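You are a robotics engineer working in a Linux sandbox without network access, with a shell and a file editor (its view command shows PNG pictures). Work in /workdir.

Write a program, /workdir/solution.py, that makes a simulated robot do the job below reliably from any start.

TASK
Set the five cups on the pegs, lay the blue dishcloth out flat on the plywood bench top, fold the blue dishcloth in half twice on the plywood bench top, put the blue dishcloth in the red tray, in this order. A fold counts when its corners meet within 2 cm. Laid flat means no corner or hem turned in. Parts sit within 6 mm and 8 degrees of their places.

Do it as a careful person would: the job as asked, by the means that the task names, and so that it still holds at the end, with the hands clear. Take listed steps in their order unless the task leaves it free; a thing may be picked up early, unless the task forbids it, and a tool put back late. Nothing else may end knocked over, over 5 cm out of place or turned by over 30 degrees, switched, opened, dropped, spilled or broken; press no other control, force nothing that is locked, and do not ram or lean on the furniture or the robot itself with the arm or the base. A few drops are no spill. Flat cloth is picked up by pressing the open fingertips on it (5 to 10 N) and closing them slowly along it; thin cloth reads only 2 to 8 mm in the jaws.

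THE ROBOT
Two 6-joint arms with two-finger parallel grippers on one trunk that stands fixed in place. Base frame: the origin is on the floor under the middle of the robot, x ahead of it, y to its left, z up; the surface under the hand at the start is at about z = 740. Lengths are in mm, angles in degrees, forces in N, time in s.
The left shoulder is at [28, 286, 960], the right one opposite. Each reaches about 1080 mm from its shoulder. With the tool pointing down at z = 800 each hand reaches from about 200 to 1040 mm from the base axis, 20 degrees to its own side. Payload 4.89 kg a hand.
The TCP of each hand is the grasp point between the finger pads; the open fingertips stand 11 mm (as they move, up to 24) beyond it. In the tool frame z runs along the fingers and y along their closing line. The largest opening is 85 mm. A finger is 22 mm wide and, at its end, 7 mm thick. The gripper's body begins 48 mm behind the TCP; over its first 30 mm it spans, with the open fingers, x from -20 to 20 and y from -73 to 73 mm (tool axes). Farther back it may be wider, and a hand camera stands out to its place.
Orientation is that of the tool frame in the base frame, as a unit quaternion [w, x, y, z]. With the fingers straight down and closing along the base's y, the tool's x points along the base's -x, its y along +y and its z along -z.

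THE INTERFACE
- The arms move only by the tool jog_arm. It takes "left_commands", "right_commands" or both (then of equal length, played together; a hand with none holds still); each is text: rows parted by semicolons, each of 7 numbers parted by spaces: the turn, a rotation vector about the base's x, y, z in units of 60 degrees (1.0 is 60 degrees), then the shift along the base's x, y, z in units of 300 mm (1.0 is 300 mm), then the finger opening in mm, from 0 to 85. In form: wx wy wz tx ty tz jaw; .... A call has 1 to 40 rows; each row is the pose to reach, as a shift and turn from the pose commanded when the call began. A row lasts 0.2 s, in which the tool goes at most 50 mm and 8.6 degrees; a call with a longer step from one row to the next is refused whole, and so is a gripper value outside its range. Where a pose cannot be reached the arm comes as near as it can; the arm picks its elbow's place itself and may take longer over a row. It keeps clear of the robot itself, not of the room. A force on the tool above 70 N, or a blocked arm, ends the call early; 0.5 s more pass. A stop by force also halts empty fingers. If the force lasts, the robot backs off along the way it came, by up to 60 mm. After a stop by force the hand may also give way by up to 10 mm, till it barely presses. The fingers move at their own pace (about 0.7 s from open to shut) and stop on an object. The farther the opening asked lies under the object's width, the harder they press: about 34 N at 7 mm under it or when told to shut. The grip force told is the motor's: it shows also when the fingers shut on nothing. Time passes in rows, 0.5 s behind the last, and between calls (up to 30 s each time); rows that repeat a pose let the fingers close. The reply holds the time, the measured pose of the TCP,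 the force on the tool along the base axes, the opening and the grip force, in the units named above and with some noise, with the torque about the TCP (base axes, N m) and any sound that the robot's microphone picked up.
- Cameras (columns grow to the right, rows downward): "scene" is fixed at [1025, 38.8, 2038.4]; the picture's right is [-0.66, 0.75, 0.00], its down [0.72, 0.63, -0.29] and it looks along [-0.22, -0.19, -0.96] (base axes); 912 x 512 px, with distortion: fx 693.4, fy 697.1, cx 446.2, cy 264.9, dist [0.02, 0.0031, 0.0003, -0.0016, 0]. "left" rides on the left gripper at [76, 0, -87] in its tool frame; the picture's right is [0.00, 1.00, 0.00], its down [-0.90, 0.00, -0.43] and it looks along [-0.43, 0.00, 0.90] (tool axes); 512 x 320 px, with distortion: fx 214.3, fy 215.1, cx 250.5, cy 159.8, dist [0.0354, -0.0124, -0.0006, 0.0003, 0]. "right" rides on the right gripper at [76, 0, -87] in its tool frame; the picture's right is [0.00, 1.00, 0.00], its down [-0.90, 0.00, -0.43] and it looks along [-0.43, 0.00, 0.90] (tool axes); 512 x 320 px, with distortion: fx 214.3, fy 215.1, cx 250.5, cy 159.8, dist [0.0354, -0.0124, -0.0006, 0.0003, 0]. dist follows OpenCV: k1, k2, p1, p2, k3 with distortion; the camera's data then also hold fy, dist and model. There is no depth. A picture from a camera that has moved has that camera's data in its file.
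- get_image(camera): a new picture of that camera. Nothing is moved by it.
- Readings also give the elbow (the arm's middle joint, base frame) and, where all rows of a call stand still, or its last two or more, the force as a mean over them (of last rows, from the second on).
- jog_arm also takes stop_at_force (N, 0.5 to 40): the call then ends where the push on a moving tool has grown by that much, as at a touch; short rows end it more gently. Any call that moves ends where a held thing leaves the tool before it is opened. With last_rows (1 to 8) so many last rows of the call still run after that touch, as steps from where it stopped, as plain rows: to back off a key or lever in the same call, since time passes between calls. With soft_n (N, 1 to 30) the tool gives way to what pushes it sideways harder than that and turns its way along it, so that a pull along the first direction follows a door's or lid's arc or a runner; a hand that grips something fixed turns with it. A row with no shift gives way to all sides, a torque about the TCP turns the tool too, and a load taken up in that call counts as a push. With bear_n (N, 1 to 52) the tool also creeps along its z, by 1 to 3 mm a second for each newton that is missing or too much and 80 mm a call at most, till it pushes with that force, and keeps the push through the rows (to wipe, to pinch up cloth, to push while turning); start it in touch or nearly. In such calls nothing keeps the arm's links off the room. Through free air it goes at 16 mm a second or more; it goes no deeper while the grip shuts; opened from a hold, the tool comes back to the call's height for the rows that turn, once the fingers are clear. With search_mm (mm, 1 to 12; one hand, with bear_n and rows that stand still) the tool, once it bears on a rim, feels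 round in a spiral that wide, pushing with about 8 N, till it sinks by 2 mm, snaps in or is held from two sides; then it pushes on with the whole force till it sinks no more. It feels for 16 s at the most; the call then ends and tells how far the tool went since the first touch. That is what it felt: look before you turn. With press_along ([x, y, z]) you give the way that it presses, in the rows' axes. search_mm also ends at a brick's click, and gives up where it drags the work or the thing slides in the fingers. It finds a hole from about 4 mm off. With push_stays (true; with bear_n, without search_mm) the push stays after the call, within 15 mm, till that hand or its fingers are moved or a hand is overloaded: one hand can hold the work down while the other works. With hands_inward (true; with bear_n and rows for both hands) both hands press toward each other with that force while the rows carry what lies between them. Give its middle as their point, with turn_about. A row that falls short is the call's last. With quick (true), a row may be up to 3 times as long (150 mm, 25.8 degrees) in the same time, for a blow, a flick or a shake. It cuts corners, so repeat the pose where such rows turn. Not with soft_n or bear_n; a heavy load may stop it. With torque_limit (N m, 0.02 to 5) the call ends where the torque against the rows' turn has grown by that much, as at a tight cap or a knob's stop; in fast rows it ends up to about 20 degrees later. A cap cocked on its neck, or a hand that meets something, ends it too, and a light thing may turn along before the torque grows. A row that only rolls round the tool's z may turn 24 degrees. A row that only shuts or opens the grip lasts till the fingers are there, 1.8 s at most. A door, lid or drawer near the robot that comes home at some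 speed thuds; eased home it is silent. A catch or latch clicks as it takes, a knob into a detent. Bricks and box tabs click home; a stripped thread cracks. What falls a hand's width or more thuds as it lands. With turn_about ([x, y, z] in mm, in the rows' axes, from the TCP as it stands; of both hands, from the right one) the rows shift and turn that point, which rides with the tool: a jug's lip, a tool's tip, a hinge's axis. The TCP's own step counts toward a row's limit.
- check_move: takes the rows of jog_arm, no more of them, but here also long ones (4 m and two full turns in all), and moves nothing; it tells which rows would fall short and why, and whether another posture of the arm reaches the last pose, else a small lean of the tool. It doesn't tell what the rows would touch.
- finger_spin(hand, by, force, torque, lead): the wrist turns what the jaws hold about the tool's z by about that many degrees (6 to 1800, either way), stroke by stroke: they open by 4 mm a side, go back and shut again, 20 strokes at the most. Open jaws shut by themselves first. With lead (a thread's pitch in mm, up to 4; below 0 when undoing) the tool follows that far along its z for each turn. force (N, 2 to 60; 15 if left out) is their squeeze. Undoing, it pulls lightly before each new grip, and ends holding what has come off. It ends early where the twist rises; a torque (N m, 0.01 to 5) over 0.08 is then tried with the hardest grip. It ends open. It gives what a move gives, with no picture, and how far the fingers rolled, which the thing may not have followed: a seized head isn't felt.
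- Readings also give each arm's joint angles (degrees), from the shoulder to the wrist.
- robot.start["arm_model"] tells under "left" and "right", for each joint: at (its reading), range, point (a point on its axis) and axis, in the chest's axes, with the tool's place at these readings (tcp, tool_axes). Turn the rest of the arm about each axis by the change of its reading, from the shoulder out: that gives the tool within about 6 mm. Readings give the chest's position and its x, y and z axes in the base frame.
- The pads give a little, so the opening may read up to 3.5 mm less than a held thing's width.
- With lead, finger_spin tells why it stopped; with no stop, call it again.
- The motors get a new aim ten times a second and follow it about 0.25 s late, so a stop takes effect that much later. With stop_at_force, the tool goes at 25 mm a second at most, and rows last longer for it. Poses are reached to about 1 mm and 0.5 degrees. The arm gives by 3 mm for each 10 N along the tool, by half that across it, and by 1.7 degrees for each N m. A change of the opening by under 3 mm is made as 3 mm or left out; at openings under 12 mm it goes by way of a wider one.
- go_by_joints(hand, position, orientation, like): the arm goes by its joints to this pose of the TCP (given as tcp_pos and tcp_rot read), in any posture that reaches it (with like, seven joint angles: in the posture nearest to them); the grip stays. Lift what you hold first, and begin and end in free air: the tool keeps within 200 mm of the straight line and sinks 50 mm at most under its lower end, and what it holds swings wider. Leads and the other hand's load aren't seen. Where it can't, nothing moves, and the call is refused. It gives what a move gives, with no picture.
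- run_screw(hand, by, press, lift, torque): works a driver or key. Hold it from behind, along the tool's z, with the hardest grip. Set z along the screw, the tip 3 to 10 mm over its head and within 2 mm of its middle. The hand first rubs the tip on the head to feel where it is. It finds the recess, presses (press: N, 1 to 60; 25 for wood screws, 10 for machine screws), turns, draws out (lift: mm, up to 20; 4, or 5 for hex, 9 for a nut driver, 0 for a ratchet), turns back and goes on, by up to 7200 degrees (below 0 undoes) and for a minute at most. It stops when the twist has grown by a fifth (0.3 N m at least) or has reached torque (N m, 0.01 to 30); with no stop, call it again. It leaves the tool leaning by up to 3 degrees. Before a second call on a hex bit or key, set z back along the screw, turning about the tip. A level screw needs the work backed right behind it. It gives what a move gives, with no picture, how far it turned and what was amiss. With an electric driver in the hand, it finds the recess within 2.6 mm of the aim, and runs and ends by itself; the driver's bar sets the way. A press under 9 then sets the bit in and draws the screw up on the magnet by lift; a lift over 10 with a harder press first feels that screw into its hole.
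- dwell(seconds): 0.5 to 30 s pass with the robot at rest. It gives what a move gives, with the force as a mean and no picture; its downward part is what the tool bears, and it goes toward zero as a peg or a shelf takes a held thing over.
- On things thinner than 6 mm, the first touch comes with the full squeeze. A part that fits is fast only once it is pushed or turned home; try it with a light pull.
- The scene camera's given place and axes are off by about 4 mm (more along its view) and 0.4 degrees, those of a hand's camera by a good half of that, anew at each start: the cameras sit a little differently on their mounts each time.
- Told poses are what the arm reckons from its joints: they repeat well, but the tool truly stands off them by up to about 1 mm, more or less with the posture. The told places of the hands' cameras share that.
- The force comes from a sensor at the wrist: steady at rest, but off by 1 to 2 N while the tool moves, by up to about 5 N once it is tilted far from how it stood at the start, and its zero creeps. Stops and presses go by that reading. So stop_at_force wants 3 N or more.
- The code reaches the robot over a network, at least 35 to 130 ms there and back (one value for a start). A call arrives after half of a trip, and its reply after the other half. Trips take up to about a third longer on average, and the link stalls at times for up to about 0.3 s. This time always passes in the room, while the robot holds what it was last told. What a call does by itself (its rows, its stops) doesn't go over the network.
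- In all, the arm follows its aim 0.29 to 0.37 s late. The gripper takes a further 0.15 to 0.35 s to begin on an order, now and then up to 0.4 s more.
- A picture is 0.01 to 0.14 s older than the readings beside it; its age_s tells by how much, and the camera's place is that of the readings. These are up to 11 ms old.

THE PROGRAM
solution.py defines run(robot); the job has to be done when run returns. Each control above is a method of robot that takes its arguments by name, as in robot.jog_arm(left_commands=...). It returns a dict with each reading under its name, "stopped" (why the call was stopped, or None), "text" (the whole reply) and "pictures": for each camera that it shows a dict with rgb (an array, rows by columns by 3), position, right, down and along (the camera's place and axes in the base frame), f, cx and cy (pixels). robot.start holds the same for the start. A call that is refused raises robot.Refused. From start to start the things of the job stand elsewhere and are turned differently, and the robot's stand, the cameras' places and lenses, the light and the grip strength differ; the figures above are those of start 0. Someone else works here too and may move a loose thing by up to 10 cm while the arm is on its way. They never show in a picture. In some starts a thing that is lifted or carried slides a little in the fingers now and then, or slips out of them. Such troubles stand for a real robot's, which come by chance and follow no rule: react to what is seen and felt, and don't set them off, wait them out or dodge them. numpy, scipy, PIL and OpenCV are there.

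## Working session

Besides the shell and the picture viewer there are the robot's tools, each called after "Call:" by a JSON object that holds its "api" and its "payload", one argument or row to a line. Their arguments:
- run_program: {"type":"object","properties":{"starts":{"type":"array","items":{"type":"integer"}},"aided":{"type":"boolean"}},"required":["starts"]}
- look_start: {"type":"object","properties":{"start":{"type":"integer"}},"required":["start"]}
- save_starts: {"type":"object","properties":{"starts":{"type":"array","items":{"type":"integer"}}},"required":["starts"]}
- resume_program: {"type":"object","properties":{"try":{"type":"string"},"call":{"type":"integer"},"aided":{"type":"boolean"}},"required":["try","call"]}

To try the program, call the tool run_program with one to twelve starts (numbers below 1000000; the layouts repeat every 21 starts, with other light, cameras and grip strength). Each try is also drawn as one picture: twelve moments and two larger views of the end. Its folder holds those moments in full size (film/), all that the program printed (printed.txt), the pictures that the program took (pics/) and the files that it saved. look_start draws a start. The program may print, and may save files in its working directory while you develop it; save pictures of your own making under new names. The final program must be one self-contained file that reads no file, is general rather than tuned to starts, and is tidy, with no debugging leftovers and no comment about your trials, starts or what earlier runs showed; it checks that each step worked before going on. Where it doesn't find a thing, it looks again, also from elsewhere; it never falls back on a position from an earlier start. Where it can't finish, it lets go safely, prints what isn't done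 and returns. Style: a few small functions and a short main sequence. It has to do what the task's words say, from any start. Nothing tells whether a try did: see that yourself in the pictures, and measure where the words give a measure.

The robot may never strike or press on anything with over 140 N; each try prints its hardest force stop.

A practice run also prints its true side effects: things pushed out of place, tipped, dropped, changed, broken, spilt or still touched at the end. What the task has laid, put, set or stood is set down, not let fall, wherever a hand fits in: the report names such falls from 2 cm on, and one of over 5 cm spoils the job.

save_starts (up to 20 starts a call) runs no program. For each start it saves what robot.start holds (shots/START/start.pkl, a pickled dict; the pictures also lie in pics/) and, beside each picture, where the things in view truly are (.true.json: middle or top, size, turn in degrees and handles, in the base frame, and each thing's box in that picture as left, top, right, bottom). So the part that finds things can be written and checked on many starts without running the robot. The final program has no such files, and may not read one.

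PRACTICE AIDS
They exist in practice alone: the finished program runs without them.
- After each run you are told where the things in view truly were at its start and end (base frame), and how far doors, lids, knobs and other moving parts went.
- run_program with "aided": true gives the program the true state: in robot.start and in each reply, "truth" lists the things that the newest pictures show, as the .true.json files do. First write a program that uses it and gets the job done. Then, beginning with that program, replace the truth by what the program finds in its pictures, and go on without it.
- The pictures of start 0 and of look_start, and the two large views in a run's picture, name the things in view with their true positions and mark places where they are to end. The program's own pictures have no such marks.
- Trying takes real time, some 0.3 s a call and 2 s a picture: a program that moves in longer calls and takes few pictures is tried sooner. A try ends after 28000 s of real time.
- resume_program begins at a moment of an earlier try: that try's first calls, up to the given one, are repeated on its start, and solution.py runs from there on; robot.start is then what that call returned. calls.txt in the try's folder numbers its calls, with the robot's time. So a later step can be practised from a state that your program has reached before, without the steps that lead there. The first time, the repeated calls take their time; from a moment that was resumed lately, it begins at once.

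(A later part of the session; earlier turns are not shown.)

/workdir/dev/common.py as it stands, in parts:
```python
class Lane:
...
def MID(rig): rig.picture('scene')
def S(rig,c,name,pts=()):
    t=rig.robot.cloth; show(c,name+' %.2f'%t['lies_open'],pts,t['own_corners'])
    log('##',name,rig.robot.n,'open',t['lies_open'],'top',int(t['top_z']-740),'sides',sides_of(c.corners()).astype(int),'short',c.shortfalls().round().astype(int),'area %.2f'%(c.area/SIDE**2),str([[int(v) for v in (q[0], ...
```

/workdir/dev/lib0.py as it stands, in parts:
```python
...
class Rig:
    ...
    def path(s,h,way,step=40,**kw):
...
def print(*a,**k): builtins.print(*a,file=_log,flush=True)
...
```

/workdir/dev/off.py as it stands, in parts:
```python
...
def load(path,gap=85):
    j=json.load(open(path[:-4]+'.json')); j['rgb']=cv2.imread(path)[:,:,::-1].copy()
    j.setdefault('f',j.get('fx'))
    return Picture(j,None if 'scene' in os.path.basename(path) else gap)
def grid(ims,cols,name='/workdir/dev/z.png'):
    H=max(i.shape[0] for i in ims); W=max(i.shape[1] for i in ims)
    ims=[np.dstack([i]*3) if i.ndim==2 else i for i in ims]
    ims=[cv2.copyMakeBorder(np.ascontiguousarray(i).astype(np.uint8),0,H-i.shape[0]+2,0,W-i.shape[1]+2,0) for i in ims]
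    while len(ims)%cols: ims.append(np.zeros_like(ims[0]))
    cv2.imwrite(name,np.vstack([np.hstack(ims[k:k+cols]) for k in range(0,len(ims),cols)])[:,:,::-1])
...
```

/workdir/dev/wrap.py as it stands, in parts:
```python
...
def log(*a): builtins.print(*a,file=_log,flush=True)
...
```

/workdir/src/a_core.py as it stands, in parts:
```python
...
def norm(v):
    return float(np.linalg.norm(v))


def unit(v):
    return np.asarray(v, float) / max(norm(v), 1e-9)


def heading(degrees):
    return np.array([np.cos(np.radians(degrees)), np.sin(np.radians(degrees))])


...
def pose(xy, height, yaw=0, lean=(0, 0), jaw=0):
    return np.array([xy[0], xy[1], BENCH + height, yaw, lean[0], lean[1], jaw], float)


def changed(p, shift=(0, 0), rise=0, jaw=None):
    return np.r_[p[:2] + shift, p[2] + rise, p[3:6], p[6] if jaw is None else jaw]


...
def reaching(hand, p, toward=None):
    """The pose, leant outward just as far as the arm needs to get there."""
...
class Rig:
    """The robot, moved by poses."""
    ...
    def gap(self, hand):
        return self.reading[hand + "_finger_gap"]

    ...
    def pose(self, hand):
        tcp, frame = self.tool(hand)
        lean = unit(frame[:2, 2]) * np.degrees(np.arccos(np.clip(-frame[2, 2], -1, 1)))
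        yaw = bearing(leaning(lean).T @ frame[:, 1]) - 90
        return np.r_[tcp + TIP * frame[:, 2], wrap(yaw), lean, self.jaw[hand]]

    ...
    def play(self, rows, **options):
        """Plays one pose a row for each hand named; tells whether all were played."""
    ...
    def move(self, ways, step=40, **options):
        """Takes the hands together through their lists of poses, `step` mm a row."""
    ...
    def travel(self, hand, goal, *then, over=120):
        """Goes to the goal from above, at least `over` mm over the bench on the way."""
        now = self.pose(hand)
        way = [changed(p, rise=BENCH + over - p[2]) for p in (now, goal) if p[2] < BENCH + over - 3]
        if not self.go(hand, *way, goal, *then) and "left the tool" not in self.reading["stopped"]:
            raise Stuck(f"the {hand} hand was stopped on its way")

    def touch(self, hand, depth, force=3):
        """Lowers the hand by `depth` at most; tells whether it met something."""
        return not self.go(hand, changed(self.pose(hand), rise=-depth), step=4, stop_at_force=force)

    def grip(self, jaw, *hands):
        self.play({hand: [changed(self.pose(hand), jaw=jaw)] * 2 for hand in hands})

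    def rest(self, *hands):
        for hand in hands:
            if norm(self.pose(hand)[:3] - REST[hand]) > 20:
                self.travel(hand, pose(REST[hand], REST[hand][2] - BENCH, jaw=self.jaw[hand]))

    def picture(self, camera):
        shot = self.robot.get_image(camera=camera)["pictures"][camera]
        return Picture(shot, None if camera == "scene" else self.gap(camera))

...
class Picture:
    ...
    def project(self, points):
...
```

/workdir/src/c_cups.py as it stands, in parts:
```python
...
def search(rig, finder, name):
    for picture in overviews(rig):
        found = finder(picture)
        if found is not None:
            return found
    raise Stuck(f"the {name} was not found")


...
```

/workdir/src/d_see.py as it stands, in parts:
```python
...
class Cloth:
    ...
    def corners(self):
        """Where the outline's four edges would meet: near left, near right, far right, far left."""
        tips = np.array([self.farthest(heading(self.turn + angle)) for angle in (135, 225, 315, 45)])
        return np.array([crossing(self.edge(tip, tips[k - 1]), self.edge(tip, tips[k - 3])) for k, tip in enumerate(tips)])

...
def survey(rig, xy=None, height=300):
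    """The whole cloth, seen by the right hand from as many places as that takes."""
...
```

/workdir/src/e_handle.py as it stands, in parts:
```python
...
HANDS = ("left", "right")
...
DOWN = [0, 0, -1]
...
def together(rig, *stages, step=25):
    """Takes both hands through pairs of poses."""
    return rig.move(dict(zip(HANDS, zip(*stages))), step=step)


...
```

```bash
cd /workdir && cat src/e_handle.py src/f_spread.py src/g_fold.py dev/common.py dev/m3.py dev/wrap.py dev/mk.sh dev/v.py dev/lg.sh dev/off.py dev/e21.py
```

```text
# ---------------------------------------------------------------- handling the cloth

HANDS = ("left", "right")
INWARD = {"left": -45, "right": 45}     # where the fingers point when they hold the near corners
DOWN = [0, 0, -1]


def slide(rig, at, yaw, *way):
    """Presses the open right hand lightly on the cloth and takes it through the (place, yaw) pairs."""
    rig.travel("right", pose(at, 65, yaw, jaw=70), pose(at, 15, yaw, jaw=70), over=90)
    rig.touch("right", 35)
    height = rig.pose("right")[2] - BENCH
    rig.go("right", *[pose(xy, height, yaw, jaw=70) for xy, yaw in way], step=12, bear_n=4, press_along=DOWN)
    rig.go("right", changed(rig.pose("right"), rise=30), changed(rig.pose("right"), rise=80), step=25)


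def pinch(rig, hand, p):
    """Pinches up the cloth at this pose; tells whether some is held."""
    p = reaching(hand, changed(p, jaw=40))
    rig.travel(hand, changed(p, rise=80), changed(p, rise=16))
    rig.touch(hand, 30)
    p = rig.pose(hand)
    rig.play({hand: [changed(p, jaw=jaw) for jaw in (40, 40, 20, 0, 0)]}, bear_n=7, press_along=DOWN)
    rig.go(hand, changed(rig.pose(hand), rise=12), step=6)
    return rig.gap(hand) > 1.2


def slanted(xy, height, azimuth, tilt, jaw=0, side=1):
    """A pose with one finger over the other, pointing along the azimuth."""
    return pose(xy, height, azimuth - 90 * side, tilt * heading(azimuth), jaw)


def nip(rig, grips):
    """Takes cloth that overhangs the bench's edge by its faces. For each hand: place, azimuth."""
    def stages(*steps):
        return {hand: [slanted(xy - back * heading(azimuth), height, azimuth, tilt, jaw, 1 if hand == "right" else -1)
                       for back, height, tilt, jaw in steps] for hand, (xy, azimuth) in grips.items()}

    for hand, (above,) in stages((40, 100, 35, 60)).items():
        rig.travel(hand, above, over=100)
    rig.move(stages((38, 30, 48, 60), (30, -7, 55, 60)), step=25)
    rig.move(stages((-12, -7, 55, 60)), step=12)
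    rig.move(stages((-12, -2, 55, 50), (-11, 4, 55, 40), (-6, 5, 55, 24), (0, 4, 55, 12), (0, 4, 55, 0), (0, 4, 55, 0)))
    rig.grip(0, *grips)
    return all(rig.gap(hand) > 0.6 for hand in grips)


def left_reach(y, height):
    """How far out the left hand gets at this y."""
    return next((x for x in range(900, 600, -5)
                 if in_reach("left", pose((x, y), height, 0, 50 * unit(np.array([x, y]) - ARM_AXIS["left"])))), 600)


def shift(rig, lane, cloth, by, turn=0):
    """Slides the cloth by so much and turns it about its middle, pulling near its leading edge."""
    def moved(xy):
        return cloth.middle + by + turned(xy - cloth.middle, turn)

    way = unit(by)
    depth = ndimage.distance_transform_edt(cloth.mask)[cloth.mask] * cloth.plan.cell
    spots = cloth.points[depth > min(55, 0.85 * depth.max())]
    ashore = np.minimum(spots[:, 0], moved(spots)[:, 0]) - lane.edge - 18 - 35 * abs(way[1])
    ahead, aside = turned(spots - cloth.middle, -bearing(way)).T
    at = spots[np.argmax(ahead - 2 * abs(aside) + 9 * np.minimum(ashore, 0))]
    yaw = yaw_closing(left_of(way), -turn / 2)
    round_the_rack = [((at[0], moved(at)[1]), yaw + turn)] if by[0] < -60 and by[1] < -10 else []
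    slide(rig, at, yaw, *round_the_rack, (moved(at), yaw + turn))


def together(rig, *stages, step=25):
    """Takes both hands through pairs of poses."""
    return rig.move(dict(zip(HANDS, zip(*stages))), step=step)


def back_off(rig, hands, back=32):
    """Lets go of a face grip and draws the fingers out from under the cloth."""
    held = {hand: rig.pose(hand) for hand in hands}
    rig.grip(20, *hands)
    rig.move({hand: [changed(p, -back * unit(p[4:6]), 4, 20), changed(p, -(back + 10) * unit(p[4:6]), 70, 20)]
              for hand, p in held.items()}, step=12)


# ---------------------------------------------------------------- spreading the cloth

def is_heap(cloth):
    return cloth.area < 0.5 * SIDE ** 2


def is_flat(cloth):
    return sides_of(cloth.corners()).min() > SIDE - 12 and cloth.shortfalls().max() < 7 and cloth.area > 0.93 * SIDE ** 2


def near_hem_is_open(cloth):
    return abs(sides_of(cloth.corners())[0] - SIDE) < 12 and cloth.shortfalls()[:2].max() < 9 and not is_heap(cloth)


def pull_ashore(rig, lane, cloth):
    """Slides what hangs over the edge onto the bench."""
    for _ in range(3):
        if cloth.farthest(TO_ROBOT)[0] > lane.edge + 2:
            break
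        by = np.array([max(45, lane.edge + SIDE + 20 - cloth.farthest(-TO_ROBOT)[0]), 0])
        shift(rig, lane, cloth, by)
        cloth = survey(rig, cloth.middle + 0.7 * by)
    return cloth


def stage(rig, lane, cloth, side, slack):
    """Slides the cloth into the corner between the bench's edge and the drainer, with this side to the left."""
    for _ in range(4):
        turn = wrap(90 - bearing(side(cloth)))
        points = cloth.middle + turned(cloth.outline - cloth.middle, turn)
        by = np.array([lane.edge + 22 - points[:, 0].min(), lane.left - points[:, 1].max()])
        if abs(turn) < slack and abs(by[0]) < 16 and abs(by[1]) < 14:
            break
        if norm(by) < 3 * abs(turn) < 60:
            by[0] += 3 * abs(turn)
        shift(rig, lane, cloth, by, turn)
        cloth = pull_ashore(rig, lane, survey(rig, cloth.middle + by))
    return cloth


def square_side(cloth):
    left, right = cloth.corners()[:2]
    return unit(left - right)


def draw_over_edge(rig, lane, cloth):
    """Pinches the two left corners, hangs the cloth before the bench and draws it over the edge onto the top."""
    far, near = cloth.ends(TO_LEFT)
    inward = bearing(near - ARM_AXIS["left"]), bearing(near - far) + 45
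    grips = near + 25 * unit(heading(inward[0]) + unit(cloth.middle - near)), far + 25 * unit(heading(inward[1]) + unit(cloth.middle - far))
    span, angle = norm(grips[1] - grips[0]) - 20, bearing(grips[1] - grips[0])
    yaws = wrap(inward[0], 180, 125), wrap(inward[1], 180, 45)

    def at(x, height, share=1):
        left, turn = np.array([x, lane.left - 25]), share * (-90 - angle)
        return (pose(left, height, yaws[0] + turn, (15, -20)),
                pose(left + span * heading(angle + turn), height, yaws[1] + turn))

    rig.rest("right")
    if all(pinch(rig, hand, pose(xy, 0, yaw, lean)) for hand, xy, yaw, lean in zip(HANDS, grips, yaws, (22 * heading(inward[0]), (0, 0)))):
        if together(rig, at(grips[0][0], 110, 0), at(lane.edge + 30, 290, 0.5), at(lane.edge + 20, 300)):
            rig.go("right", changed(rig.pose("right"), (0, span - 300)), step=2.5, stop_at_force=3)
            span = rig.pose("left")[1] - rig.pose("right")[1] - 8
            together(rig, at(lane.edge - 70, 290), at(lane.edge - 70, 50))
            rig.robot.dwell(seconds=1.5)
        out = min(left_reach(lane.left - 25, 50), lane.edge + SIDE + 10)
        together(rig, at(out - 40, 50), at(out, 45), step=15)
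    rig.grip(45, *HANDS)
    rig.move({hand: [changed(rig.pose(hand), rise=70)] for hand in HANDS})
    rig.rest("left")


def take_near_corners(rig, lane, cloth):
    """Slides the near hem over the edge and takes its corners by their faces; gives the places of the grips."""
    corners = cloth.corners()[:2]
    shift(rig, lane, cloth, np.array([lane.edge - 30 - corners[:, 0].mean(), 0]))
    MID(rig)
    grips = {hand: (np.array([lane.edge - 10, xy[1] + 20 * np.sign(INWARD[hand])]), INWARD[hand]) for hand, xy in zip(HANDS, corners)}
    if nip(rig, grips):
        return [grips[hand][0] for hand in HANDS]
    back_off(rig, HANDS)
    return None


def holding(grips, x, height, tilt=30, aside=0):
    """Both hands' poses with the near hem held taut at this x."""
    middle, span = (grips[0][1] + grips[1][1]) / 2 + aside, norm(grips[0] - grips[1])
    return [slanted(np.array([x, middle - side * span / 2]), height, INWARD[hand], tilt, 0, side)
            for hand, side in zip(HANDS, (-1, 1))]


def lay_out(rig, lane, grips):
    """Hangs the cloth by its near corners and lays it down toward the robot."""
    drop = SIDE - 20
    far = min(left_reach(grips[0][1], drop), lane.edge + SIDE + 40)
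    together(rig, holding(grips, lane.edge, 50, 45), holding(grips, lane.edge + 100, 200), holding(grips, far, drop + 45))
    rig.robot.dwell(seconds=2)
    MID(rig)
    together(rig, holding(grips, far, drop + 14), holding(grips, far - 35, drop - 15), holding(grips, far - drop + 15, 50, 45),
             holding(grips, far - drop - 20, 14, 52), step=15)
    MID(rig)
    back_off(rig, HANDS)
    rig.rest("left")


# ---------------------------------------------------------------- folding

def fold_sheet(rig, lane, grips):
    """Lands the far hem by the edge, lays half of the cloth away from the robot and the other half back over it."""
    drop, hem = SIDE - 20, lane.edge + 35
    together(rig, holding(grips, lane.edge, 50, 45), holding(grips, lane.edge + 90, 200), holding(grips, lane.edge + 90, drop + 40),
             holding(grips, hem, drop + 40))
    rig.robot.dwell(seconds=3)
    together(rig, holding(grips, hem, drop + 14), holding(grips, hem + 30, drop - 15), holding(grips, hem + 150, 125), step=12)
    MID(rig)
    together(rig, holding(grips, hem + 135, 95), holding(grips, hem + 70, 45, 45), holding(grips, hem + 22, 16, 50), step=12)
    MID(rig)
    back_off(rig, HANDS)
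    rig.rest("left")
class Lane:
    def __init__(s,rack): s.edge=583; s.left=placed(box_outline(RACK),rack)[:,1].min()-22
def show(c,name,pts=(),C=None):
    pl=c.plan; im=pl.rgb.copy()
    im[c.mask&~(cv2.erode(c.mask.astype(np.uint8),np.ones((3,3)))>0)]=(255,255,0)
    def ix(q): i=(np.array(q[:2])-pl.low)/pl.cell; return int(i[1]),int(i[0])
    for q in pts: cv2.circle(im,ix(q),4,(0,255,0),1)
    for k,q in enumerate(C if C is not None else []): cv2.circle(im,ix(q),2,(255,0,0),-1)
    j,i=ix(c.middle); r=int(210/pl.cell); im=cv2.copyMakeBorder(im,r,r,r,r,0)[i:i+2*r,j:j+2*r]
    show.n=getattr(show,'n',0)+1; im=cv2.resize(np.ascontiguousarray(im[::-1,::-1,::-1]),(280,280),interpolation=cv2.INTER_AREA); cv2.putText(im,name,(3,14),0,0.45,(255,255,255),1)
    cv2.imwrite(f'v{show.n:02d}.png',im)

def MID(rig): rig.picture('scene')
def S(rig,c,name,pts=()):
    t=rig.robot.cloth; show(c,name+' %.2f'%t['lies_open'],pts,t['own_corners'])
    log('##',name,rig.robot.n,'open',t['lies_open'],'top',int(t['top_z']-740),'sides',sides_of(c.corners()).astype(int),'short',c.shortfalls().round().astype(int),'area %.2f'%(c.area/SIDE**2),str([[int(v) for v in (q[0],q[1],q[2]-740)] for q in t['own_corners']]).replace(', ',','))
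@dev
def run(robot):
    rig=Rig(robot); rack=set_cups(rig); lane=Lane(rack); robot.verbose=True; rig.rest('right')
    cloth=survey(rig); home=np.array([lane.edge+130,lane.left-SIDE/2])
    for k in range(4):
        if is_heap(cloth): cloth=stage(rig,lane,cloth,Cloth.striped_side,30); S(rig,cloth,'staged',cloth.ends(TO_LEFT))
        else: cloth=stage(rig,lane,cloth,square_side,1.3 if near_hem_is_open(cloth) else 12)
        if is_flat(cloth):
            grips=take_near_corners(rig,lane,cloth); fold_sheet(rig,lane,grips); S(rig,survey(rig,home),'fold'); break
        if near_hem_is_open(cloth):
            grips=take_near_corners(rig,lane,cloth); name='F'
            if grips: lay_out(rig,lane,grips)
        else:
            draw_over_edge(rig,lane,cloth); name='left'
        cloth=pull_ashore(rig,lane,survey(rig,home)); S(rig,cloth,name)


# ---- dev wrapper
import builtins, json, time, traceback
np.set_printoptions(precision=1,suppress=True,linewidth=200)
_log=open('log.txt','w'); _truths={}
def log(*a): builtins.print(*a,file=_log,flush=True)
class Spy:
    def __init__(s,r): s.r=r; s.start=r.start; s.Refused=r.Refused; s.n=0; s.t=r.start.get('time',0); s.cloth=None; s.was={}
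    def jog_arm(s,**k):
        s.n+=1; r=s.r.jog_arm(**k); s.t=r['time']
        for h in ('left','right'):
            if h+'_commands' in k:
                log(f"  j{s.n} t={r['time']:.0f} {h[0]} {r[h+'_tcp_pos']} gap={r[h+'_finger_gap']} g={r[h+'_gripper_force']} F={r[h+'_wrist_force']}",str(r['stopped'] or '')[:70],*['!!'+t[-110:] for t in r['text'].split('\n') if 'out of reach' in t and h in t[:6]])
        return r
    def get_image(s,**k):
        s.n+=1; r=s.r.get_image(**k); _truths[s.n]=[t for t in r.get('truth',[]) if 'dish' in t['name'] or 'dosing' in t['name'] or 'drainer' in t['name']]
        c=[t for t in r.get('truth',[]) if 'dish' in t['name']]
        if c: s.cloth=c[0]
        for t in r.get('truth',[]):
            if 'centre' in t and not any(w in t['name'] for w in('dish','dosing')):
                o=s.was.setdefault(t['name'],t['centre'])
                if 3<np.linalg.norm(np.subtract(o,t['centre']))<120: log('!! moved',t['name'],o,t['centre'],'seen at',s.n); s.was[t['name']]=t['centre']
        log(f"  p{s.n} {k['camera']}",*([[[int(v) for v in q] for q in c[0]['own_corners']],c[0]['lies_open'],int(c[0]['top_z'])] if c and s.verbose else []))
        return r
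    verbose=False
    def __getattr__(s,n): return getattr(s.r,n)
def dev(f):
    def run(robot):
        spy=Spy(robot); t0=time.time()
        try: f(spy)
        except Exception: log(traceback.format_exc()); builtins.print(traceback.format_exc()[-400:])
        json.dump(_truths,open('truths.json','w')); log('real',round(time.time()-t0),'robot',spy.t)
    return run
#!/bin/bash
cd /workdir; cat src/[a-y]_*.py dev/wrap.py "${@/#/dev/}" > solution.py; python3 -c "import ast;ast.parse(open('solution.py').read())"
# v.py RUN [cols] : montage of the saved views, one start a row
import sys,glob,cv2,numpy as np
run=sys.argv[1]; first=int(sys.argv[2]) if len(sys.argv)>2 else 0; last=int(sys.argv[3]) if len(sys.argv)>3 else 99; rows=[]
only=sys.argv[4].split(',') if len(sys.argv)>4 else None
for d in sorted(glob.glob(f'/workdir/runs/{run}_*')):
    if only and d.split('start')[-1] not in only: continue
    ims=[cv2.imread(f) for f in sorted(glob.glob(d+'/v[0-9]*.png'))][first:last]
    if not ims: continue
    cv2.putText(ims[0],d.split('start')[-1],(3,272),0,0.7,(0,0,255),2)
    for k in range(0,len(ims),7): rows.append(np.hstack(ims[k:k+7]))
W=max(r.shape[1] for r in rows)
if W<=980 and len(rows)>2:
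    rows=[cv2.copyMakeBorder(r,0,0,0,W-r.shape[1]+4,0) for r in rows]; n=max(1,2000//(W+4)); rows=[np.hstack(rows[k:k+n]) for k in range(0,len(rows),n)]; W=max(r.shape[1] for r in rows)
cv2.imwrite('/workdir/dev/z.png',np.vstack([cv2.copyMakeBorder(r,0,2,0,W-r.shape[1],0) for r in rows]))
#!/bin/bash
# lg.sh RUN_startS firstcall lastcall
awk -v a=$2 -v b=$3 '{n=substr($1,2)+0} ($1~/^[jp][0-9]/ && n>=a && n<=b)' /workdir/runs/$1/log.txt | sed -E 's/([0-9]{3})\.[0-9]/\1/g; s/stopped in row ([0-9]+).*changed.*/STOP\1/; s/, /,/g; s/ g=[0-9.]+//; s/-0\.[0-9]\b/0/g; s/\b0\.[0-9]([],])/0\1/g; s/ F=\[0,0,0\]//' | cut -c3-${4:-125}
# offline helpers
import glob,json,pickle,os,sys
_src=''.join(open(f).read() for f in sorted(glob.glob('/workdir/src/[a-y]_*.py')))
exec(compile(_src,'src','exec'),globals())
np.set_printoptions(precision=1,suppress=True,linewidth=200)
def load(path,gap=85):
    j=json.load(open(path[:-4]+'.json')); j['rgb']=cv2.imread(path)[:,:,::-1].copy()
    j.setdefault('f',j.get('fx'))
    return Picture(j,None if 'scene' in os.path.basename(path) else gap)
def grid(ims,cols,name='/workdir/dev/z.png'):
    H=max(i.shape[0] for i in ims); W=max(i.shape[1] for i in ims)
    ims=[np.dstack([i]*3) if i.ndim==2 else i for i in ims]
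    ims=[cv2.copyMakeBorder(np.ascontiguousarray(i).astype(np.uint8),0,H-i.shape[0]+2,0,W-i.shape[1]+2,0) for i in ims]
    while len(ims)%cols: ims.append(np.zeros_like(ims[0]))
    cv2.imwrite(name,np.vstack([np.hstack(ims[k:k+cols]) for k in range(0,len(ims),cols)])[:,:,::-1])
def up(a): return np.ascontiguousarray(a[::-1,::-1])   # plan -> x up, y left
def drawn(c,pts=(),C=None,scale=1):
    pl=c.plan; im=pl.rgb.copy()
    if c.found:
        im[c.mask&~(cv2.erode(c.mask.astype(np.uint8),np.ones((3,3)))>0)]=(255,255,0)
    im=up(im); im=cv2.resize(im,None,fx=scale,fy=scale,interpolation=cv2.INTER_AREA)
    def ix(q): i=((np.array(pl.xy.shape[:2])-1)-(np.array(q[:2])-pl.low)/pl.cell)*scale; return int(i[1]),int(i[0])
    for q in pts: cv2.circle(im,ix(q),4,(0,255,0),1)
    for k,q in enumerate(C if C is not None else []): cv2.circle(im,ix(q),2,(255,0,0),-1); cv2.putText(im,str(k),ix(q),0,0.5,(255,0,0),1)
    return im
def run(robot):
    g=Rig(robot); c=g.cloth()[:,:2]; h='right'
    n=(c[0]+c[3])/2; u=unit((c[1]+c[2])/2-n); v=perp(u); az=np.degrees(np.arctan2(u[1],u[0]))
    def R(t,d=0): return tilt(az+d,t)@ori(az+d-90)
    a=n+SIDE*v; a=a+u*(577-a[0])/u[0]; depth=(a-n)@u; Q=R(56,-12)
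    g.path(h,[T((*(a-30*u),830),R(35,-12),54),T((*(a-28*u),770),R(48,-12),54),T((*(a-22*u),737),Q,54),T((*(a+12*u),737),Q,54,12)]); g.log(h); g.pic(h)
    g.path(h,[T((*(a+12*u),740),Q,40),T((*(a+6*u),743),Q,24),T((*a,744),Q,12),T((*a,744),Q,0),T((*a,744),Q,0)]); g.path(h,[(None,None,0)]*2); g.log(h); g.pic(h)
    a=a-PULL*u
    g.path(h,[T((*a,770),R(35),0,15)]); g.log(h); c=g.cloth('pulled')[:,:2]
    b=(c[1]+c[2])/2+SIDE*v-(depth+BACK)*u
    way=[]
    for k in range(2,21):
        th=np.pi*k/20; s=(1-np.cos(th))/2
        way.append(T((*(a+(b-a)*s),741+APEX*np.sin(th)+ZE*s),R(max(-TE,min(35,90-np.degrees(th))))))
    g.path(h,way[:10]); g.cloth('apex'); g.pic(h); g.path(h,way[10:]); g.log(h); g.pic(h); pairs(g)
    t=tipof(g,h); z=g.rot(h)[:,2]
    g.path(h,[T(t,R(-TE),18)]*3+[T(t+[*(30*u),4],R(-TE+10),18,10),T(t+[*(40*u),60],R(-10),18),T((700,-600,930),R(0),40)]); c=pairs(g)
    g.path('right',[((690,-400,870),ori(0,180,20),85)]); g.pic('right')
```

View /workdir/start0/pics/000_scene.png

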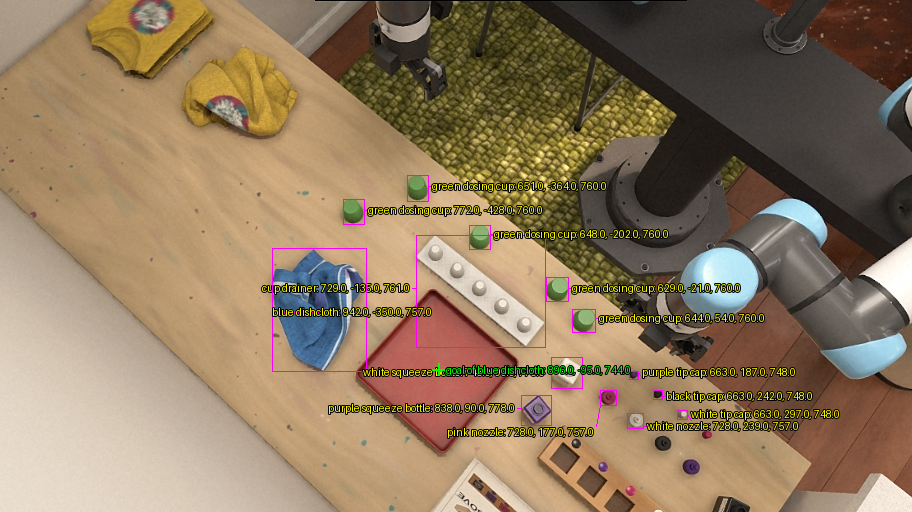

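```bash
cd /workdir && ls shots | sort -n | tr '\n' ' '; python3 - <<'E'
import json,glob
for s in range(21):
    t=json.load(open(glob.glob(f'/workdir/shots/{s}/pics/*scene*.true.json')[0]))
    if isinstance(t,dict): t=t.get('things',t.get('truth',t))
    o={}
    for x in t:
        n=x['name']
        if 'dosing' in n: continue
        if any(w in n for w in('dish','drainer','tray','shirt','T-')):
            c=x.get('centre') or x.get('top') or x.get('middle')
            o.setdefault(n,[]).append(([int(v) for v in c[:2]] if c else None, int(x.get('turn',x.get('yaw',0)) or 0)))
    print(s,o)
print(json.dumps([x for x in t if 'dish' in x['name']])[:1500])
E
python3 dev/v.py 034
```

```text
0 1 2 3 4 5 6 7 8 9 10 11 12 13 14 15 16 17 18 19 20 21 22 23 24 25 26 27 28 29 30 31 32 33 34 35 36 37 38 39 0 {'cup drainer': [([729, -135], -89)], 'blue dishcloth': [([942, -350], 0)], 'cloth tray': [([896, -95], -90)]}
1 {'cup drainer': [([732, -141], -91)], 'blue dishcloth': [([907, -357], 0)], 'cloth tray': [([896, -95], -90)]}
2 {'cup drainer': [([714, -146], -88)], 'blue dishcloth': [([950, -340], 0)], 'cloth tray': [([896, -95], -90)]}
3 {'cup drainer': [([716, -174], -89)], 'blue dishcloth': [([902, -394], 0)], 'cloth tray': [([896, -145], -90)]}
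4 {'cup drainer': [([718, -106], -90)], 'blue dishcloth': [([888, -305], 0)], 'cloth tray': [([896, -95], -90)]}
5 {'cup drainer': [([716, -350], 94)], 'blue dishcloth': [([878, -332], 0)], 'cloth tray': [([896, -95], -90)], 'yellow t-shirt': [([744, -785], 0)]}
6 {'cup drainer': [([730, -128], -86)], 'blue dishcloth': [([845, -321], 0)], 'cloth tray': [([896, -95], -90)]}
7 {'cup drainer': [([722, -207], -85)], 'blue dishcloth': [([851, -465], 0)], 'cloth tray': [([896, -195], -90)]}
8 {'cup drainer': [([726, -123], -92)], 'blue dishcloth': [([841, -367], 0)], 'cloth tray': [([896, -95], -90)]}
9 {'cup drainer': [([724, -110], -84)], 'blue dishcloth': [([904, -316], 0)], 'cloth tray': [([896, -95], -90)]}
10 {'cup drainer': [([729, -74], -90)], 'blue dishcloth': [([848, -311], 0)], 'cloth tray': [([896, -45], -90)]}
11 {'cup drainer': [([723, -130], -90)], 'blue dishcloth': [([908, -380], 0)], 'cloth tray': [([896, -95], -90)], 'red tray': [([896, -95], -90)]}
12 {'cup drainer': [([723, -137], -89)], 'blue dishcloth': [([870, -401], 0)], 'cloth tray': [([896, -95], -90)]}
13 {'cup drainer': [([725, -106], -90)], 'blue dishcloth': [([940, -366], 0)], 'cloth tray': [([896, -95], -90)]}
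14 {'cup drainer': [([723, -99], -92)], 'blue dishcloth': [([929, -295], 0)], 'cloth tray': [([896, -45], -90)]}
15 {'cup drainer': [([730, -165], -91)], 'blue dishcloth': [([829, -372], 0)], 'cloth tray': [([896, -95], -90)], 'yellow t-shirt': [([744, -785], 0)]}
16 {'cup drainer': [([719, -176], -88)], 'blue dishcloth': [([859, -360], 0)], 'cloth tray': [([896, -95], -90)]}
17 {'cup drainer': [([712, -234], -90)], 'blue dishcloth': [([836, -450], 0)], 'cloth tray': [([896, -195], -90)]}
18 {'cup drainer': [([720, -157], -88)], 'blue dishcloth': [([838, -317], 0)], 'cloth tray': [([896, -95], -90)]}
19 {'cup drainer': [([717, -150], -89)], 'blue dishcloth': [([895, -402], 0)], 'cloth tray': [([896, -95], -90)]}
20 {'cup drainer': [([729, -110], -91)], 'blue dishcloth': [([878, -410], 0)], 'cloth tray': [([896, -95], -90)]}
[{"name": "blue dishcloth", "centre": [878.0, -410.0, 760.0], "corners": [[927.0, -487.0, 744.0], [990.0, -358.0, 741.0], [803.0, -351.0, 747.0], [849.0, -478.0, 759.0]], "top_z": 808.0, "own_corners": [[833.0, -335.0, 741.0], [841.0, -465.0, 749.0], [849.0, -478.0, 759.0], [973.0, -398.0, 741.0]], "lies_open": 0.26, "box": [317, 322, 399, 430]}]
```

View /workdir/dev/z.png

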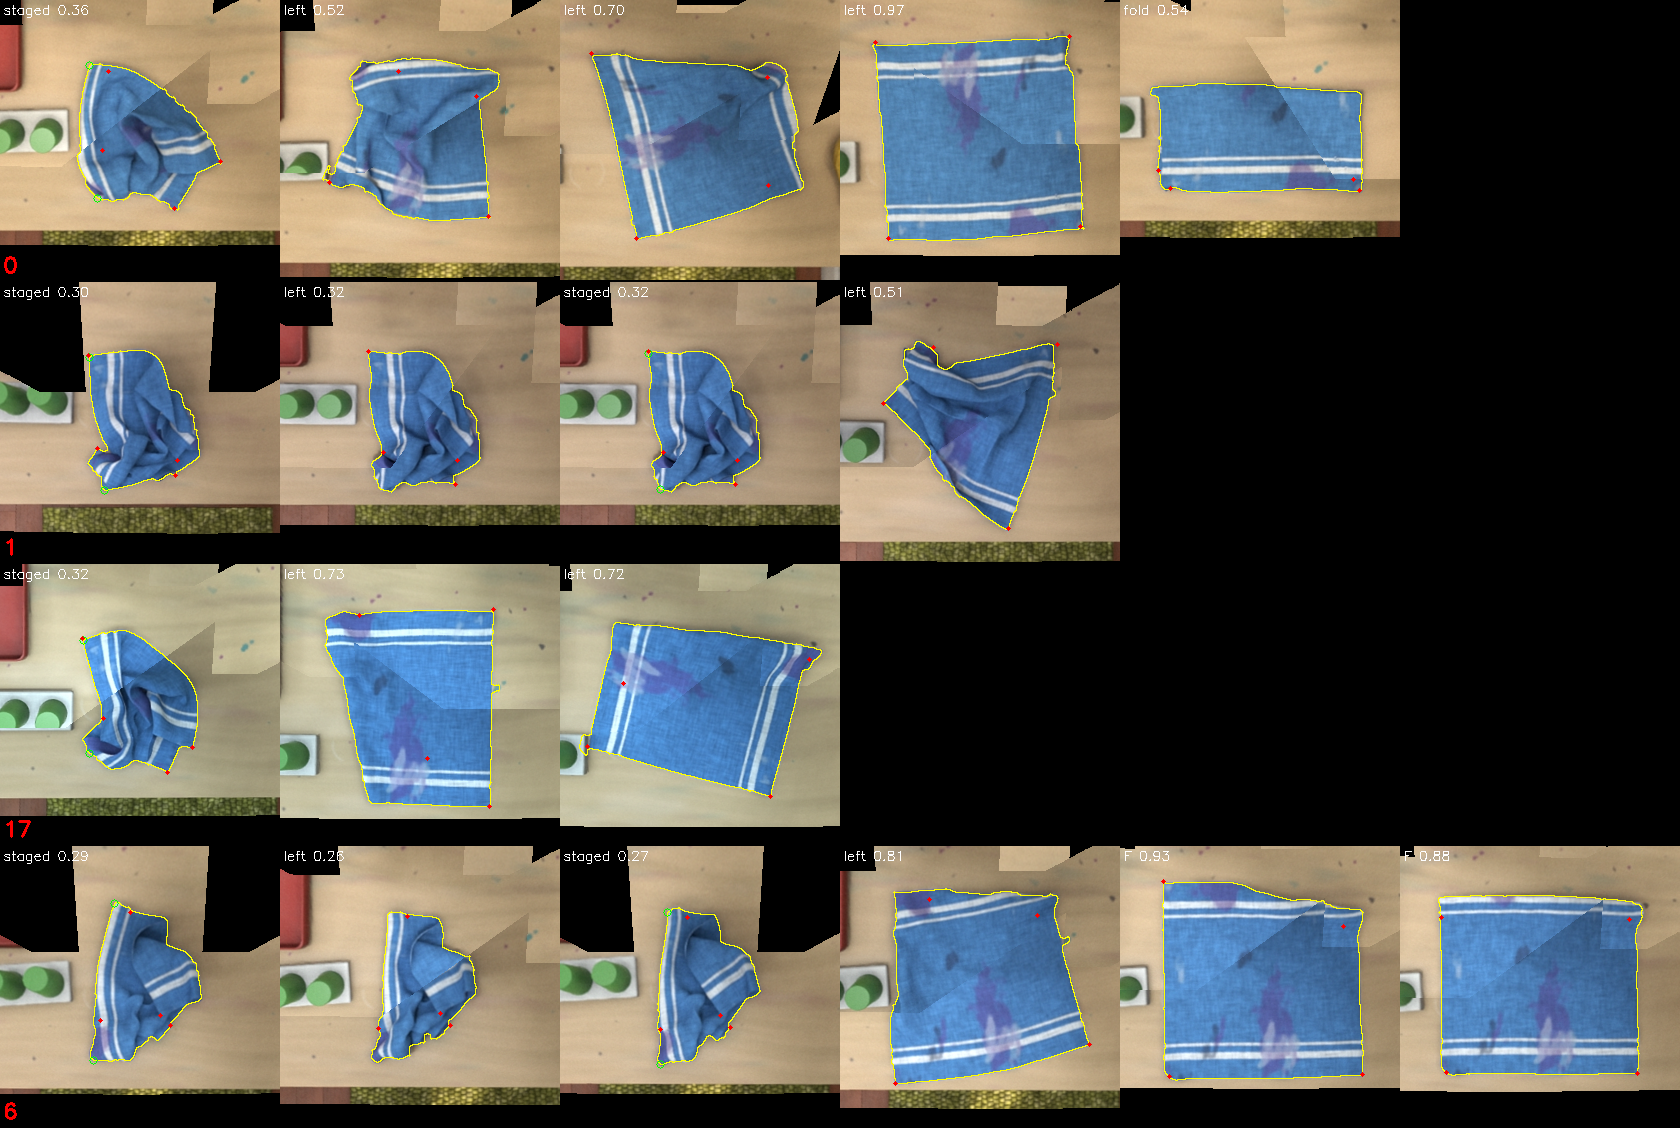

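```bash
cd /workdir && sed -n 176,200p runs/034_start0/calls.txt | cut -c1-110; dev/lg.sh 034_start0 150 197 150
```

```text
176 414.4 s jog_arm
177 416.6 s jog_arm
178 418.2 s jog_arm
179 419.8 s jog_arm
180 421.9 s jog_arm
181 422.0 s get_image
182 424.0 s jog_arm
183 424.1 s get_image
184 427.2 s jog_arm
185 429.6 s jog_arm
186 430.6 s jog_arm
187 432.2 s jog_arm
188 435.4 s jog_arm
189 435.6 s get_image
190 437.4 s jog_arm
191 437.5 s get_image
192 440.4 s jog_arm
193 442.6 s jog_arm
194 443.8 s jog_arm
195 445.4 s jog_arm
196 447.8 s jog_arm
197 447.9 s get_image
198 450.0 s jog_arm
199 450.1 s get_image
200 453.0 s jog_arm
p150 right [[843,-578,760],[902,-313,741],[614,-301,741],[626,-528,741]] 0.76 772
j151 t=345 r [892,-338,942] gap=85.0 F=[1.1,0,0] 
p152 right [[843,-578,760],[902,-313,741],[614,-301,741],[626,-528,741]] 0.76 772
j153 t=348 r [480,-559,983] gap=85.0 
j154 t=355 l [622,-315,778] gap=39.5 F=[0,1.0,0] 
j155 t=356 l [623,-316,766] gap=39.9 F=[0,1.1,1.3] STOP6
j156 t=363 l [623,-315,767] gap=2.8 F=[1.4,1.4,6.7] 
j157 t=366 l [622,-316,775] gap=2.4 
j158 t=369 r [878,-328,780] gap=39.9 
j159 t=371 r [879,-328,765] gap=39.9 F=[0,0,1.0] STOP7
j160 t=379 r [878,-327,766] gap=2.8 F=[-4.1,1.3,5.9] 
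j161 t=380 r [878,-328,774] gap=2.4 F=[-1.9,0,0] 
j162 t=386 l [596,-313,1062] gap=2.4 
j162 t=386 r [602,-552,1064] gap=2.4 
j163 t=388 r [603,-571,1064] gap=2.4 F=[0,1.9,0] STOP10
j164 t=392 l [507,-312,811] gap=2.4 F=[1.1,1.3,1.2] 
j164 t=392 r [513,-562,813] gap=2.4 F=[1.0,0,0] 
j165 t=400 l [827,-307,801] gap=2.4 F=[0,2.5,0] 
j165 t=400 r [839,-561,809] gap=2.4 
j166 t=402 l [827,-307,801] gap=44.8 F=[0,2.4,0] 
j166 t=402 r [839,-561,809] gap=45.1 
j167 t=403 l [828,-307,871] gap=44.8 F=[0,3.0,0] 
j167 t=403 r [839,-561,878] gap=45.1 
j168 t=407 l [500,230,983] gap=44.8 F=[0,0,1.0] 
j169 t=410 r [729,-442,938] gap=85.0 F=[1.4,0,0] 
p170 right [[592,-601,744],[876,-582,741],[869,-298,750],[578,-308,741]] 0.95 755
j171 t=412 r [879,-536,941] gap=85.0 F=[1.1,0,0] 
p172 right [[592,-601,744],[876,-582,741],[869,-298,750],[578,-308,741]] 0.95 755
j173 t=414 r [809,-449,778] gap=70.3 
j174 t=417 r [809,-449,758] gap=70.3 F=[0,0,1.4] STOP8
j175 t=418 r [853,-450,758] gap=70.3 F=[0,0,2.7] 
j176 t=420 r [853,-450,837] gap=70.3 
j177 t=422 r [767,-449,938] gap=85.0 F=[1.8,0,0] 
p178 right [[633,-602,745],[918,-586,741],[908,-295,747],[614,-314,741]] 0.97 755
j179 t=424 r [905,-539,944] gap=85.0 F=[1.0,0,0] 
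p180 right [[633,-602,745],[918,-586,741],[908,-295,747],[614,-314,741]] 0.97 755
j181 t=427 r [838,-353,778] gap=70.0 
j182 t=430 r [838,-353,758] gap=70.3 F=[0,0,1.8] STOP8
j183 t=431 r [846,-355,758] gap=70.3 F=[0,0,2.5] 
j184 t=432 r [846,-355,837] gap=70.0 F=[1.0,0,0] 
j185 t=435 r [781,-447,939] gap=85.0 F=[1.4,0,0] 
p186 right [[634,-599,744],[918,-586,741],[918,-301,748],[623,-307,741]] 0.96 755
j187 t=437 r [909,-536,944] gap=85.0 
p188 right [[634,-599,744],[918,-586,741],[918,-301,748],[623,-307,741]] 0.96 755
j189 t=440 r [672,-417,779] gap=70.0 
j190 t=443 r [672,-417,758] gap=70.3 F=[0,0,1.7] STOP8
j191 t=444 r [659,-410,758] gap=70.3 F=[1.6,0,2.7] 
j192 t=445 r [658,-410,836] gap=70.0 
j193 t=448 r [769,-445,938] gap=85.0 
p194 right [[620,-591,744],[908,-587,741],[911,-301,748],[616,-299,741]] 0.97 752
j195 t=450 r [905,-352,944] gap=85.0 F=[1.3,0,0] 
p196 right [[620,-591,744],[908,-587,741],[911,-301,748],[616,-299,741]] 0.97 752
j197 t=453 r [663,-448,779] gap=70.0 
```

```bash
cd /workdir && cat > dev/x1.py <<'E'
def pinch2(rig, grips):
    for hand, p in grips.items():
        p = reaching(hand, changed(p, jaw=40))
        rig.travel(hand, changed(p, rise=80), changed(p, rise=16))
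        rig.touch(hand, 30)
    down = {hand: rig.pose(hand) for hand in grips}
    middle = np.mean([p[:2] for p in down.values()], axis=0)
    rig.play({hand: [changed(p, slack * unit(middle - p[:2]), jaw=jaw) for slack, jaw in ((0, 40), (3, 40), (6, 40), (6, 20), (6, 0), (6, 0))]
              for hand, p in down.items()}, bear_n=7, press_along=DOWN)
    rig.move({hand: [changed(rig.pose(hand), rise=12)] for hand in grips}, step=6)
    return all(rig.gap(hand) > 1.2 for hand in grips)

@dev
def run(robot):
    rig=Rig(robot); robot.verbose=True; rig.rest('right'); lane=Lane(search(rig,find_rack,'drainer'))
    cloth=survey(rig,np.array([750.,-450])); S(rig,cloth,'flat')
    C=cloth.corners(); G=[c+25*unit(cloth.middle-c) for c in C[:2]]
    rig.rest('right')
    yaws=(-45,45); LL=22*heading(-50)
    log(pinch2(rig,{'left':pose(G[0],0,yaws[0],LL),'right':pose(G[1],0,yaws[1])}))
    y=(G[0][1]+G[1][1])/2; span=norm(G[0]-G[1])-6
    def at(x,h): return pose((x,y+span/2),h,yaws[0],LL),pose((x,y-span/2),h,yaws[1])
    e=lane.edge
    together(rig,at(e+70,80),at(e+120,230),at(e+70,320),at(e+10,320)); robot.dwell(seconds=2)
    MID(rig)
    together(rig,at(e+10,290),at(e+60,245),at(e+140,185),at(e+220,125),step=15)
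    MID(rig); rig.picture('left'); rig.picture('right')
    together(rig,at(e+185,110),step=12)
    rig.picture('left'); rig.picture('right'); MID(rig)
    c=np.array(robot.cloth['own_corners']); b=c[c[:,2]<760]; hem=b[:,0].mean(); log('bottom',b)
    together(rig,at(hem+120,80),at(hem+50,35),at(hem+14,16),step=12); MID(rig)
    rig.grip(30,*HANDS); rig.move({hand: [changed(rig.pose(hand), rise=70)] for hand in HANDS}); rig.rest('left')
    S(rig,survey(rig,np.array([700.,-450])),'fold')
E
dev/mk.sh common.py x1.py
```

```text
(no output)
```

Call:
{"api": "resume_program", "payload": {
  "try": "034_start0",
  "call": 199,
  "aided": true
}}

```text
start 0: the program ran to its end; ended at 512 s after 33 calls; force stops 0; side effects: none; picture: runs/035_start0/film.png
truly, at the start (base frame, mm): cup drainer middle [729.0, -135.0, 761.0], turned -89.0 degrees; green dosing cup middle [644.0, 54.0, 760.0], turned 39.0 degrees; green dosing cup middle [629.0, -21.0, 760.0], turned 103.0 degrees; green dosing cup middle [772.0, -428.0, 760.0], turned -113.0 degrees; green dosing cup middle [648.0, -202.0, 760.0], turned -86.0 degrees; green dosing cup middle [651.0, -364.0, 760.0], turned 156.0 degrees; blue dishcloth middle [942.0, -350.0, 757.0], its own corners [[910.0, -305.0, 741.0], [880.0, -431.0, 754.0], [956.0, -463.0, 741.0], [1032.0, -296.0, 741.0]], 32% lying open; plywood bench top top [888.0, -336.0, 740.0], turned -90.0 degrees; cloth tray top [896.0, -95.0, 744.0], turned -90.0 degrees; white squeeze bottle middle [748.0, 90.0, 778.0], turned -82.0 degrees; purple tip cap middle [663.0, 187.0, 748.0], turned -180.0 degrees; pink nozzle middle [728.0, 177.0, 757.0], turned -180.0 degrees; black tip cap middle [663.0, 242.0, 748.0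], turned -180.0 degrees; white nozzle middle [728.0, 239.0, 757.0], turned 180.0 degrees; purple squeeze bottle middle [838.0, 90.0, 778.0], turned -101.0 degrees; white tip cap middle [663.0, 297.0, 748.0], turned -180.0 degrees
truly, at the end (base frame, mm): cup drainer middle [728.0, -135.0, 761.0], turned -89.0 degrees; green dosing cup middle [724.0, -24.0, 772.0], turned 101.0 degrees; green dosing cup middle [725.0, -79.0, 772.0], turned -165.0 degrees; green dosing cup middle [728.0, -244.0, 772.0], turned -13.0 degrees; green dosing cup middle [726.0, -134.0, 772.0], turned 5.0 degrees; green dosing cup middle [727.0, -190.0, 772.0], turned -107.0 degrees; blue dishcloth middle [704.0, -450.0, 744.0], its own corners [[635.0, -590.0, 756.0], [646.0, -599.0, 748.0], [622.0, -311.0, 742.0], [630.0, -318.0, 743.0]], 48% lying open; plywood bench top top [888.0, -336.0, 740.0], turned -90.0 degrees; cloth tray top [896.0, -95.0, 744.0], turned -90.0 degrees; black tip cap middle [663.0, 242.0, 748.0], turned -180.0 degrees; purple tip cap middle [663.0, 187.0, 748.0], turned -180.0 degrees; white tip cap middle [663.0, 297.0, 748.0], turned -180.0 degrees; pink tip cap middle [663.0, 352.0, 748.0], turned -180.0 degrees; red tray middle [896.0, -95.0, 752.0], turned -90.0 degrees; white nozzle middle [728.0, 239.0, 757.0], turned 180.0 degrees; pink nozzle middle [728.0, 177.0, 757.0], turned -180.0 degrees
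```

```bash
cd /workdir && ls runs | tail -2; R=$(ls runs | tail -1); dev/lg.sh $R 5 60 150; grep -h "real\|Error\|Stuck\|!!\|##\|bottom" runs/$R/log.txt; ls runs/$R/pics | tr '\n' ' '
```

```text
034_start6
035_start0
j5 t=458 r [906,-356,943] gap=85.0 F=[1.0,0,0] 
p6 right [[620,-591,744],[908,-587,741],[911,-301,748],[616,-299,741]] 0.97 752
j7 t=462 r [480,-559,983] gap=85.0 
j8 t=466 l [626,-310,778] gap=39.9 F=[0,1.1,1.6] 
j9 t=468 l [626,-310,765] gap=39.9 F=[0,1.1,2.3] STOP6
j10 t=471 r [632,-577,779] gap=39.9 
j11 t=473 r [633,-577,764] gap=39.9 F=[0,0,1.5] STOP7
j12 t=480 l [626,-317,766] gap=2.4 F=[1.3,-1.0,6.6] 
j12 t=480 r [633,-571,766] gap=2.8 F=[1.8,2.1,6.5] 
j13 t=482 l [626,-316,773] gap=2.4 F=[1.5,-1.0,0] 
j13 t=482 r [632,-570,774] gap=2.8 F=[0,1.9,0] 
j14 t=486 l [587,-313,1083] gap=2.4 F=[0,-2.4,0] 
j14 t=486 r [593,-573,1084] gap=2.8 F=[0,3.8,0] 
p15 scene [[581,-587,1076],[597,-592,804],[567,-310,796],[576,-317,1049]] 0.13 1076
j16 t=494 l [793,-309,885] gap=2.1 F=[0,-2.4,0] 
j16 t=494 r [803,-574,889] gap=2.8 F=[0,4.0,0] 
p17 scene [[791,-588,880],[647,-599,746],[624,-311,743],[789,-319,850]] 0.62 880
p18 left [[791,-588,880],[647,-599,746],[624,-311,743],[789,-319,850]] 0.62 881
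p19 right [[791,-588,880],[647,-599,746],[624,-311,743],[789,-319,850]] 0.62 880
j20 t=496 l [760,-311,871] gap=2.1 F=[0,-2.0,0] 
j20 t=496 r [767,-573,873] gap=2.8 F=[0,4.0,0] 
p21 left [[755,-587,865],[647,-598,746],[624,-311,743],[753,-318,836]] 0.56 865
p22 right [[755,-587,865],[647,-598,746],[624,-311,743],[753,-318,836]] 0.56 865
p23 scene [[755,-587,865],[647,-598,746],[624,-311,743],[753,-318,836]] 0.56 865
j24 t=500 l [644,-314,777] gap=2.4 F=[1.0,-2.3,1.2] 
j24 t=500 r [650,-574,780] gap=2.8 F=[1.1,3.4,0] 
p25 scene [[637,-588,771],[646,-598,747],[621,-311,742],[634,-318,744]] 0.47 772
j26 t=502 l [643,-313,777] gap=30.4 F=[0,1.2,0] 
j26 t=502 r [650,-576,779] gap=29.7 F=[1.0,0,0] 
j27 t=503 l [643,-313,846] gap=30.4 F=[0,1.0,0] 
j27 t=503 r [649,-576,849] gap=29.7 
j28 t=507 l [499,229,984] gap=30.4 F=[0,0,1.6] 
j29 t=510 r [716,-449,938] gap=85.0 F=[1.2,0,0] 
p30 right [[635,-590,756],[646,-599,748],[622,-311,742],[630,-318,743]] 0.48 759
j31 t=512 r [804,-324,939] gap=85.0 F=[1.2,0,0] 
p32 right [[635,-590,756],[646,-599,748],[622,-311,742],[630,-318,743]] 0.48 759
## flat 6 open 0.97 top 12 sides [296 289 291 291] short [1 1 1 0] area 1.02 [[620,-591,4],[908,-587,1],[911,-301,8],[616,-299,1]]
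bottom [[ 647. -598.  746.]
## fold 32 open 0.48 top 19 sides [294 128 300 146] short [1 1 1 2] area 0.51 [[635,-590,16],[646,-599,8],[622,-311,2],[630,-318,3]]
real 91 robot 512.0
240_right.json 240_right.png 242_scene.json 242_scene.png 244_right.json 244_right.png 246_right.json 246_right.png 257_scene.json 257_scene.png 259_scene.json 259_scene.png 260_left.json 260_left.png 261_right.json 261_right.png 263_left.json 263_left.png 264_right.json 264_right.png 265_scene.json 265_scene.png 267_scene.json 267_scene.png 272_right.json 272_right.png 274_right.json 274_right.png 
```

```bash
cd /workdir && cat > dev/pp.py <<'E'
# pp.py RUN_startS n n n ... [-s scale]: montage of pictures by number (scene pictures are cropped round the lane)
import sys; sys.path.insert(0,'/workdir/dev'); from off import *
run=sys.argv[1]; ims=[]
for n in sys.argv[2:]:
    if n.startswith('v'): ims.append(cv2.resize(cv2.imread(f'/workdir/runs/{run}/{n}.png')[:,:,::-1],(320,320))); continue
    f=glob.glob(f'/workdir/runs/{run}/pics/{int(n):03d}_*.png')[0]; p=load(f)
    if 'scene' in f:
        u,v=p.project([740,-440,800]).astype(int); im=cv2.copyMakeBorder(p.rgb,200,200,200,200,0)[v+200-130:v+200+130,u+200-208:u+200+208]; im=cv2.resize(im,(512,320),interpolation=cv2.INTER_CUBIC)
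    else: im=p.rgb.copy()
    cv2.putText(im,n,(3,16),0,0.6,(255,255,255),2); ims.append(im)
grid(ims,min(len(ims),3))
E
python3 dev/pp.py 035_start0 257 259 260 261 263 264 267 272 v02
```

```text
(no output)
```

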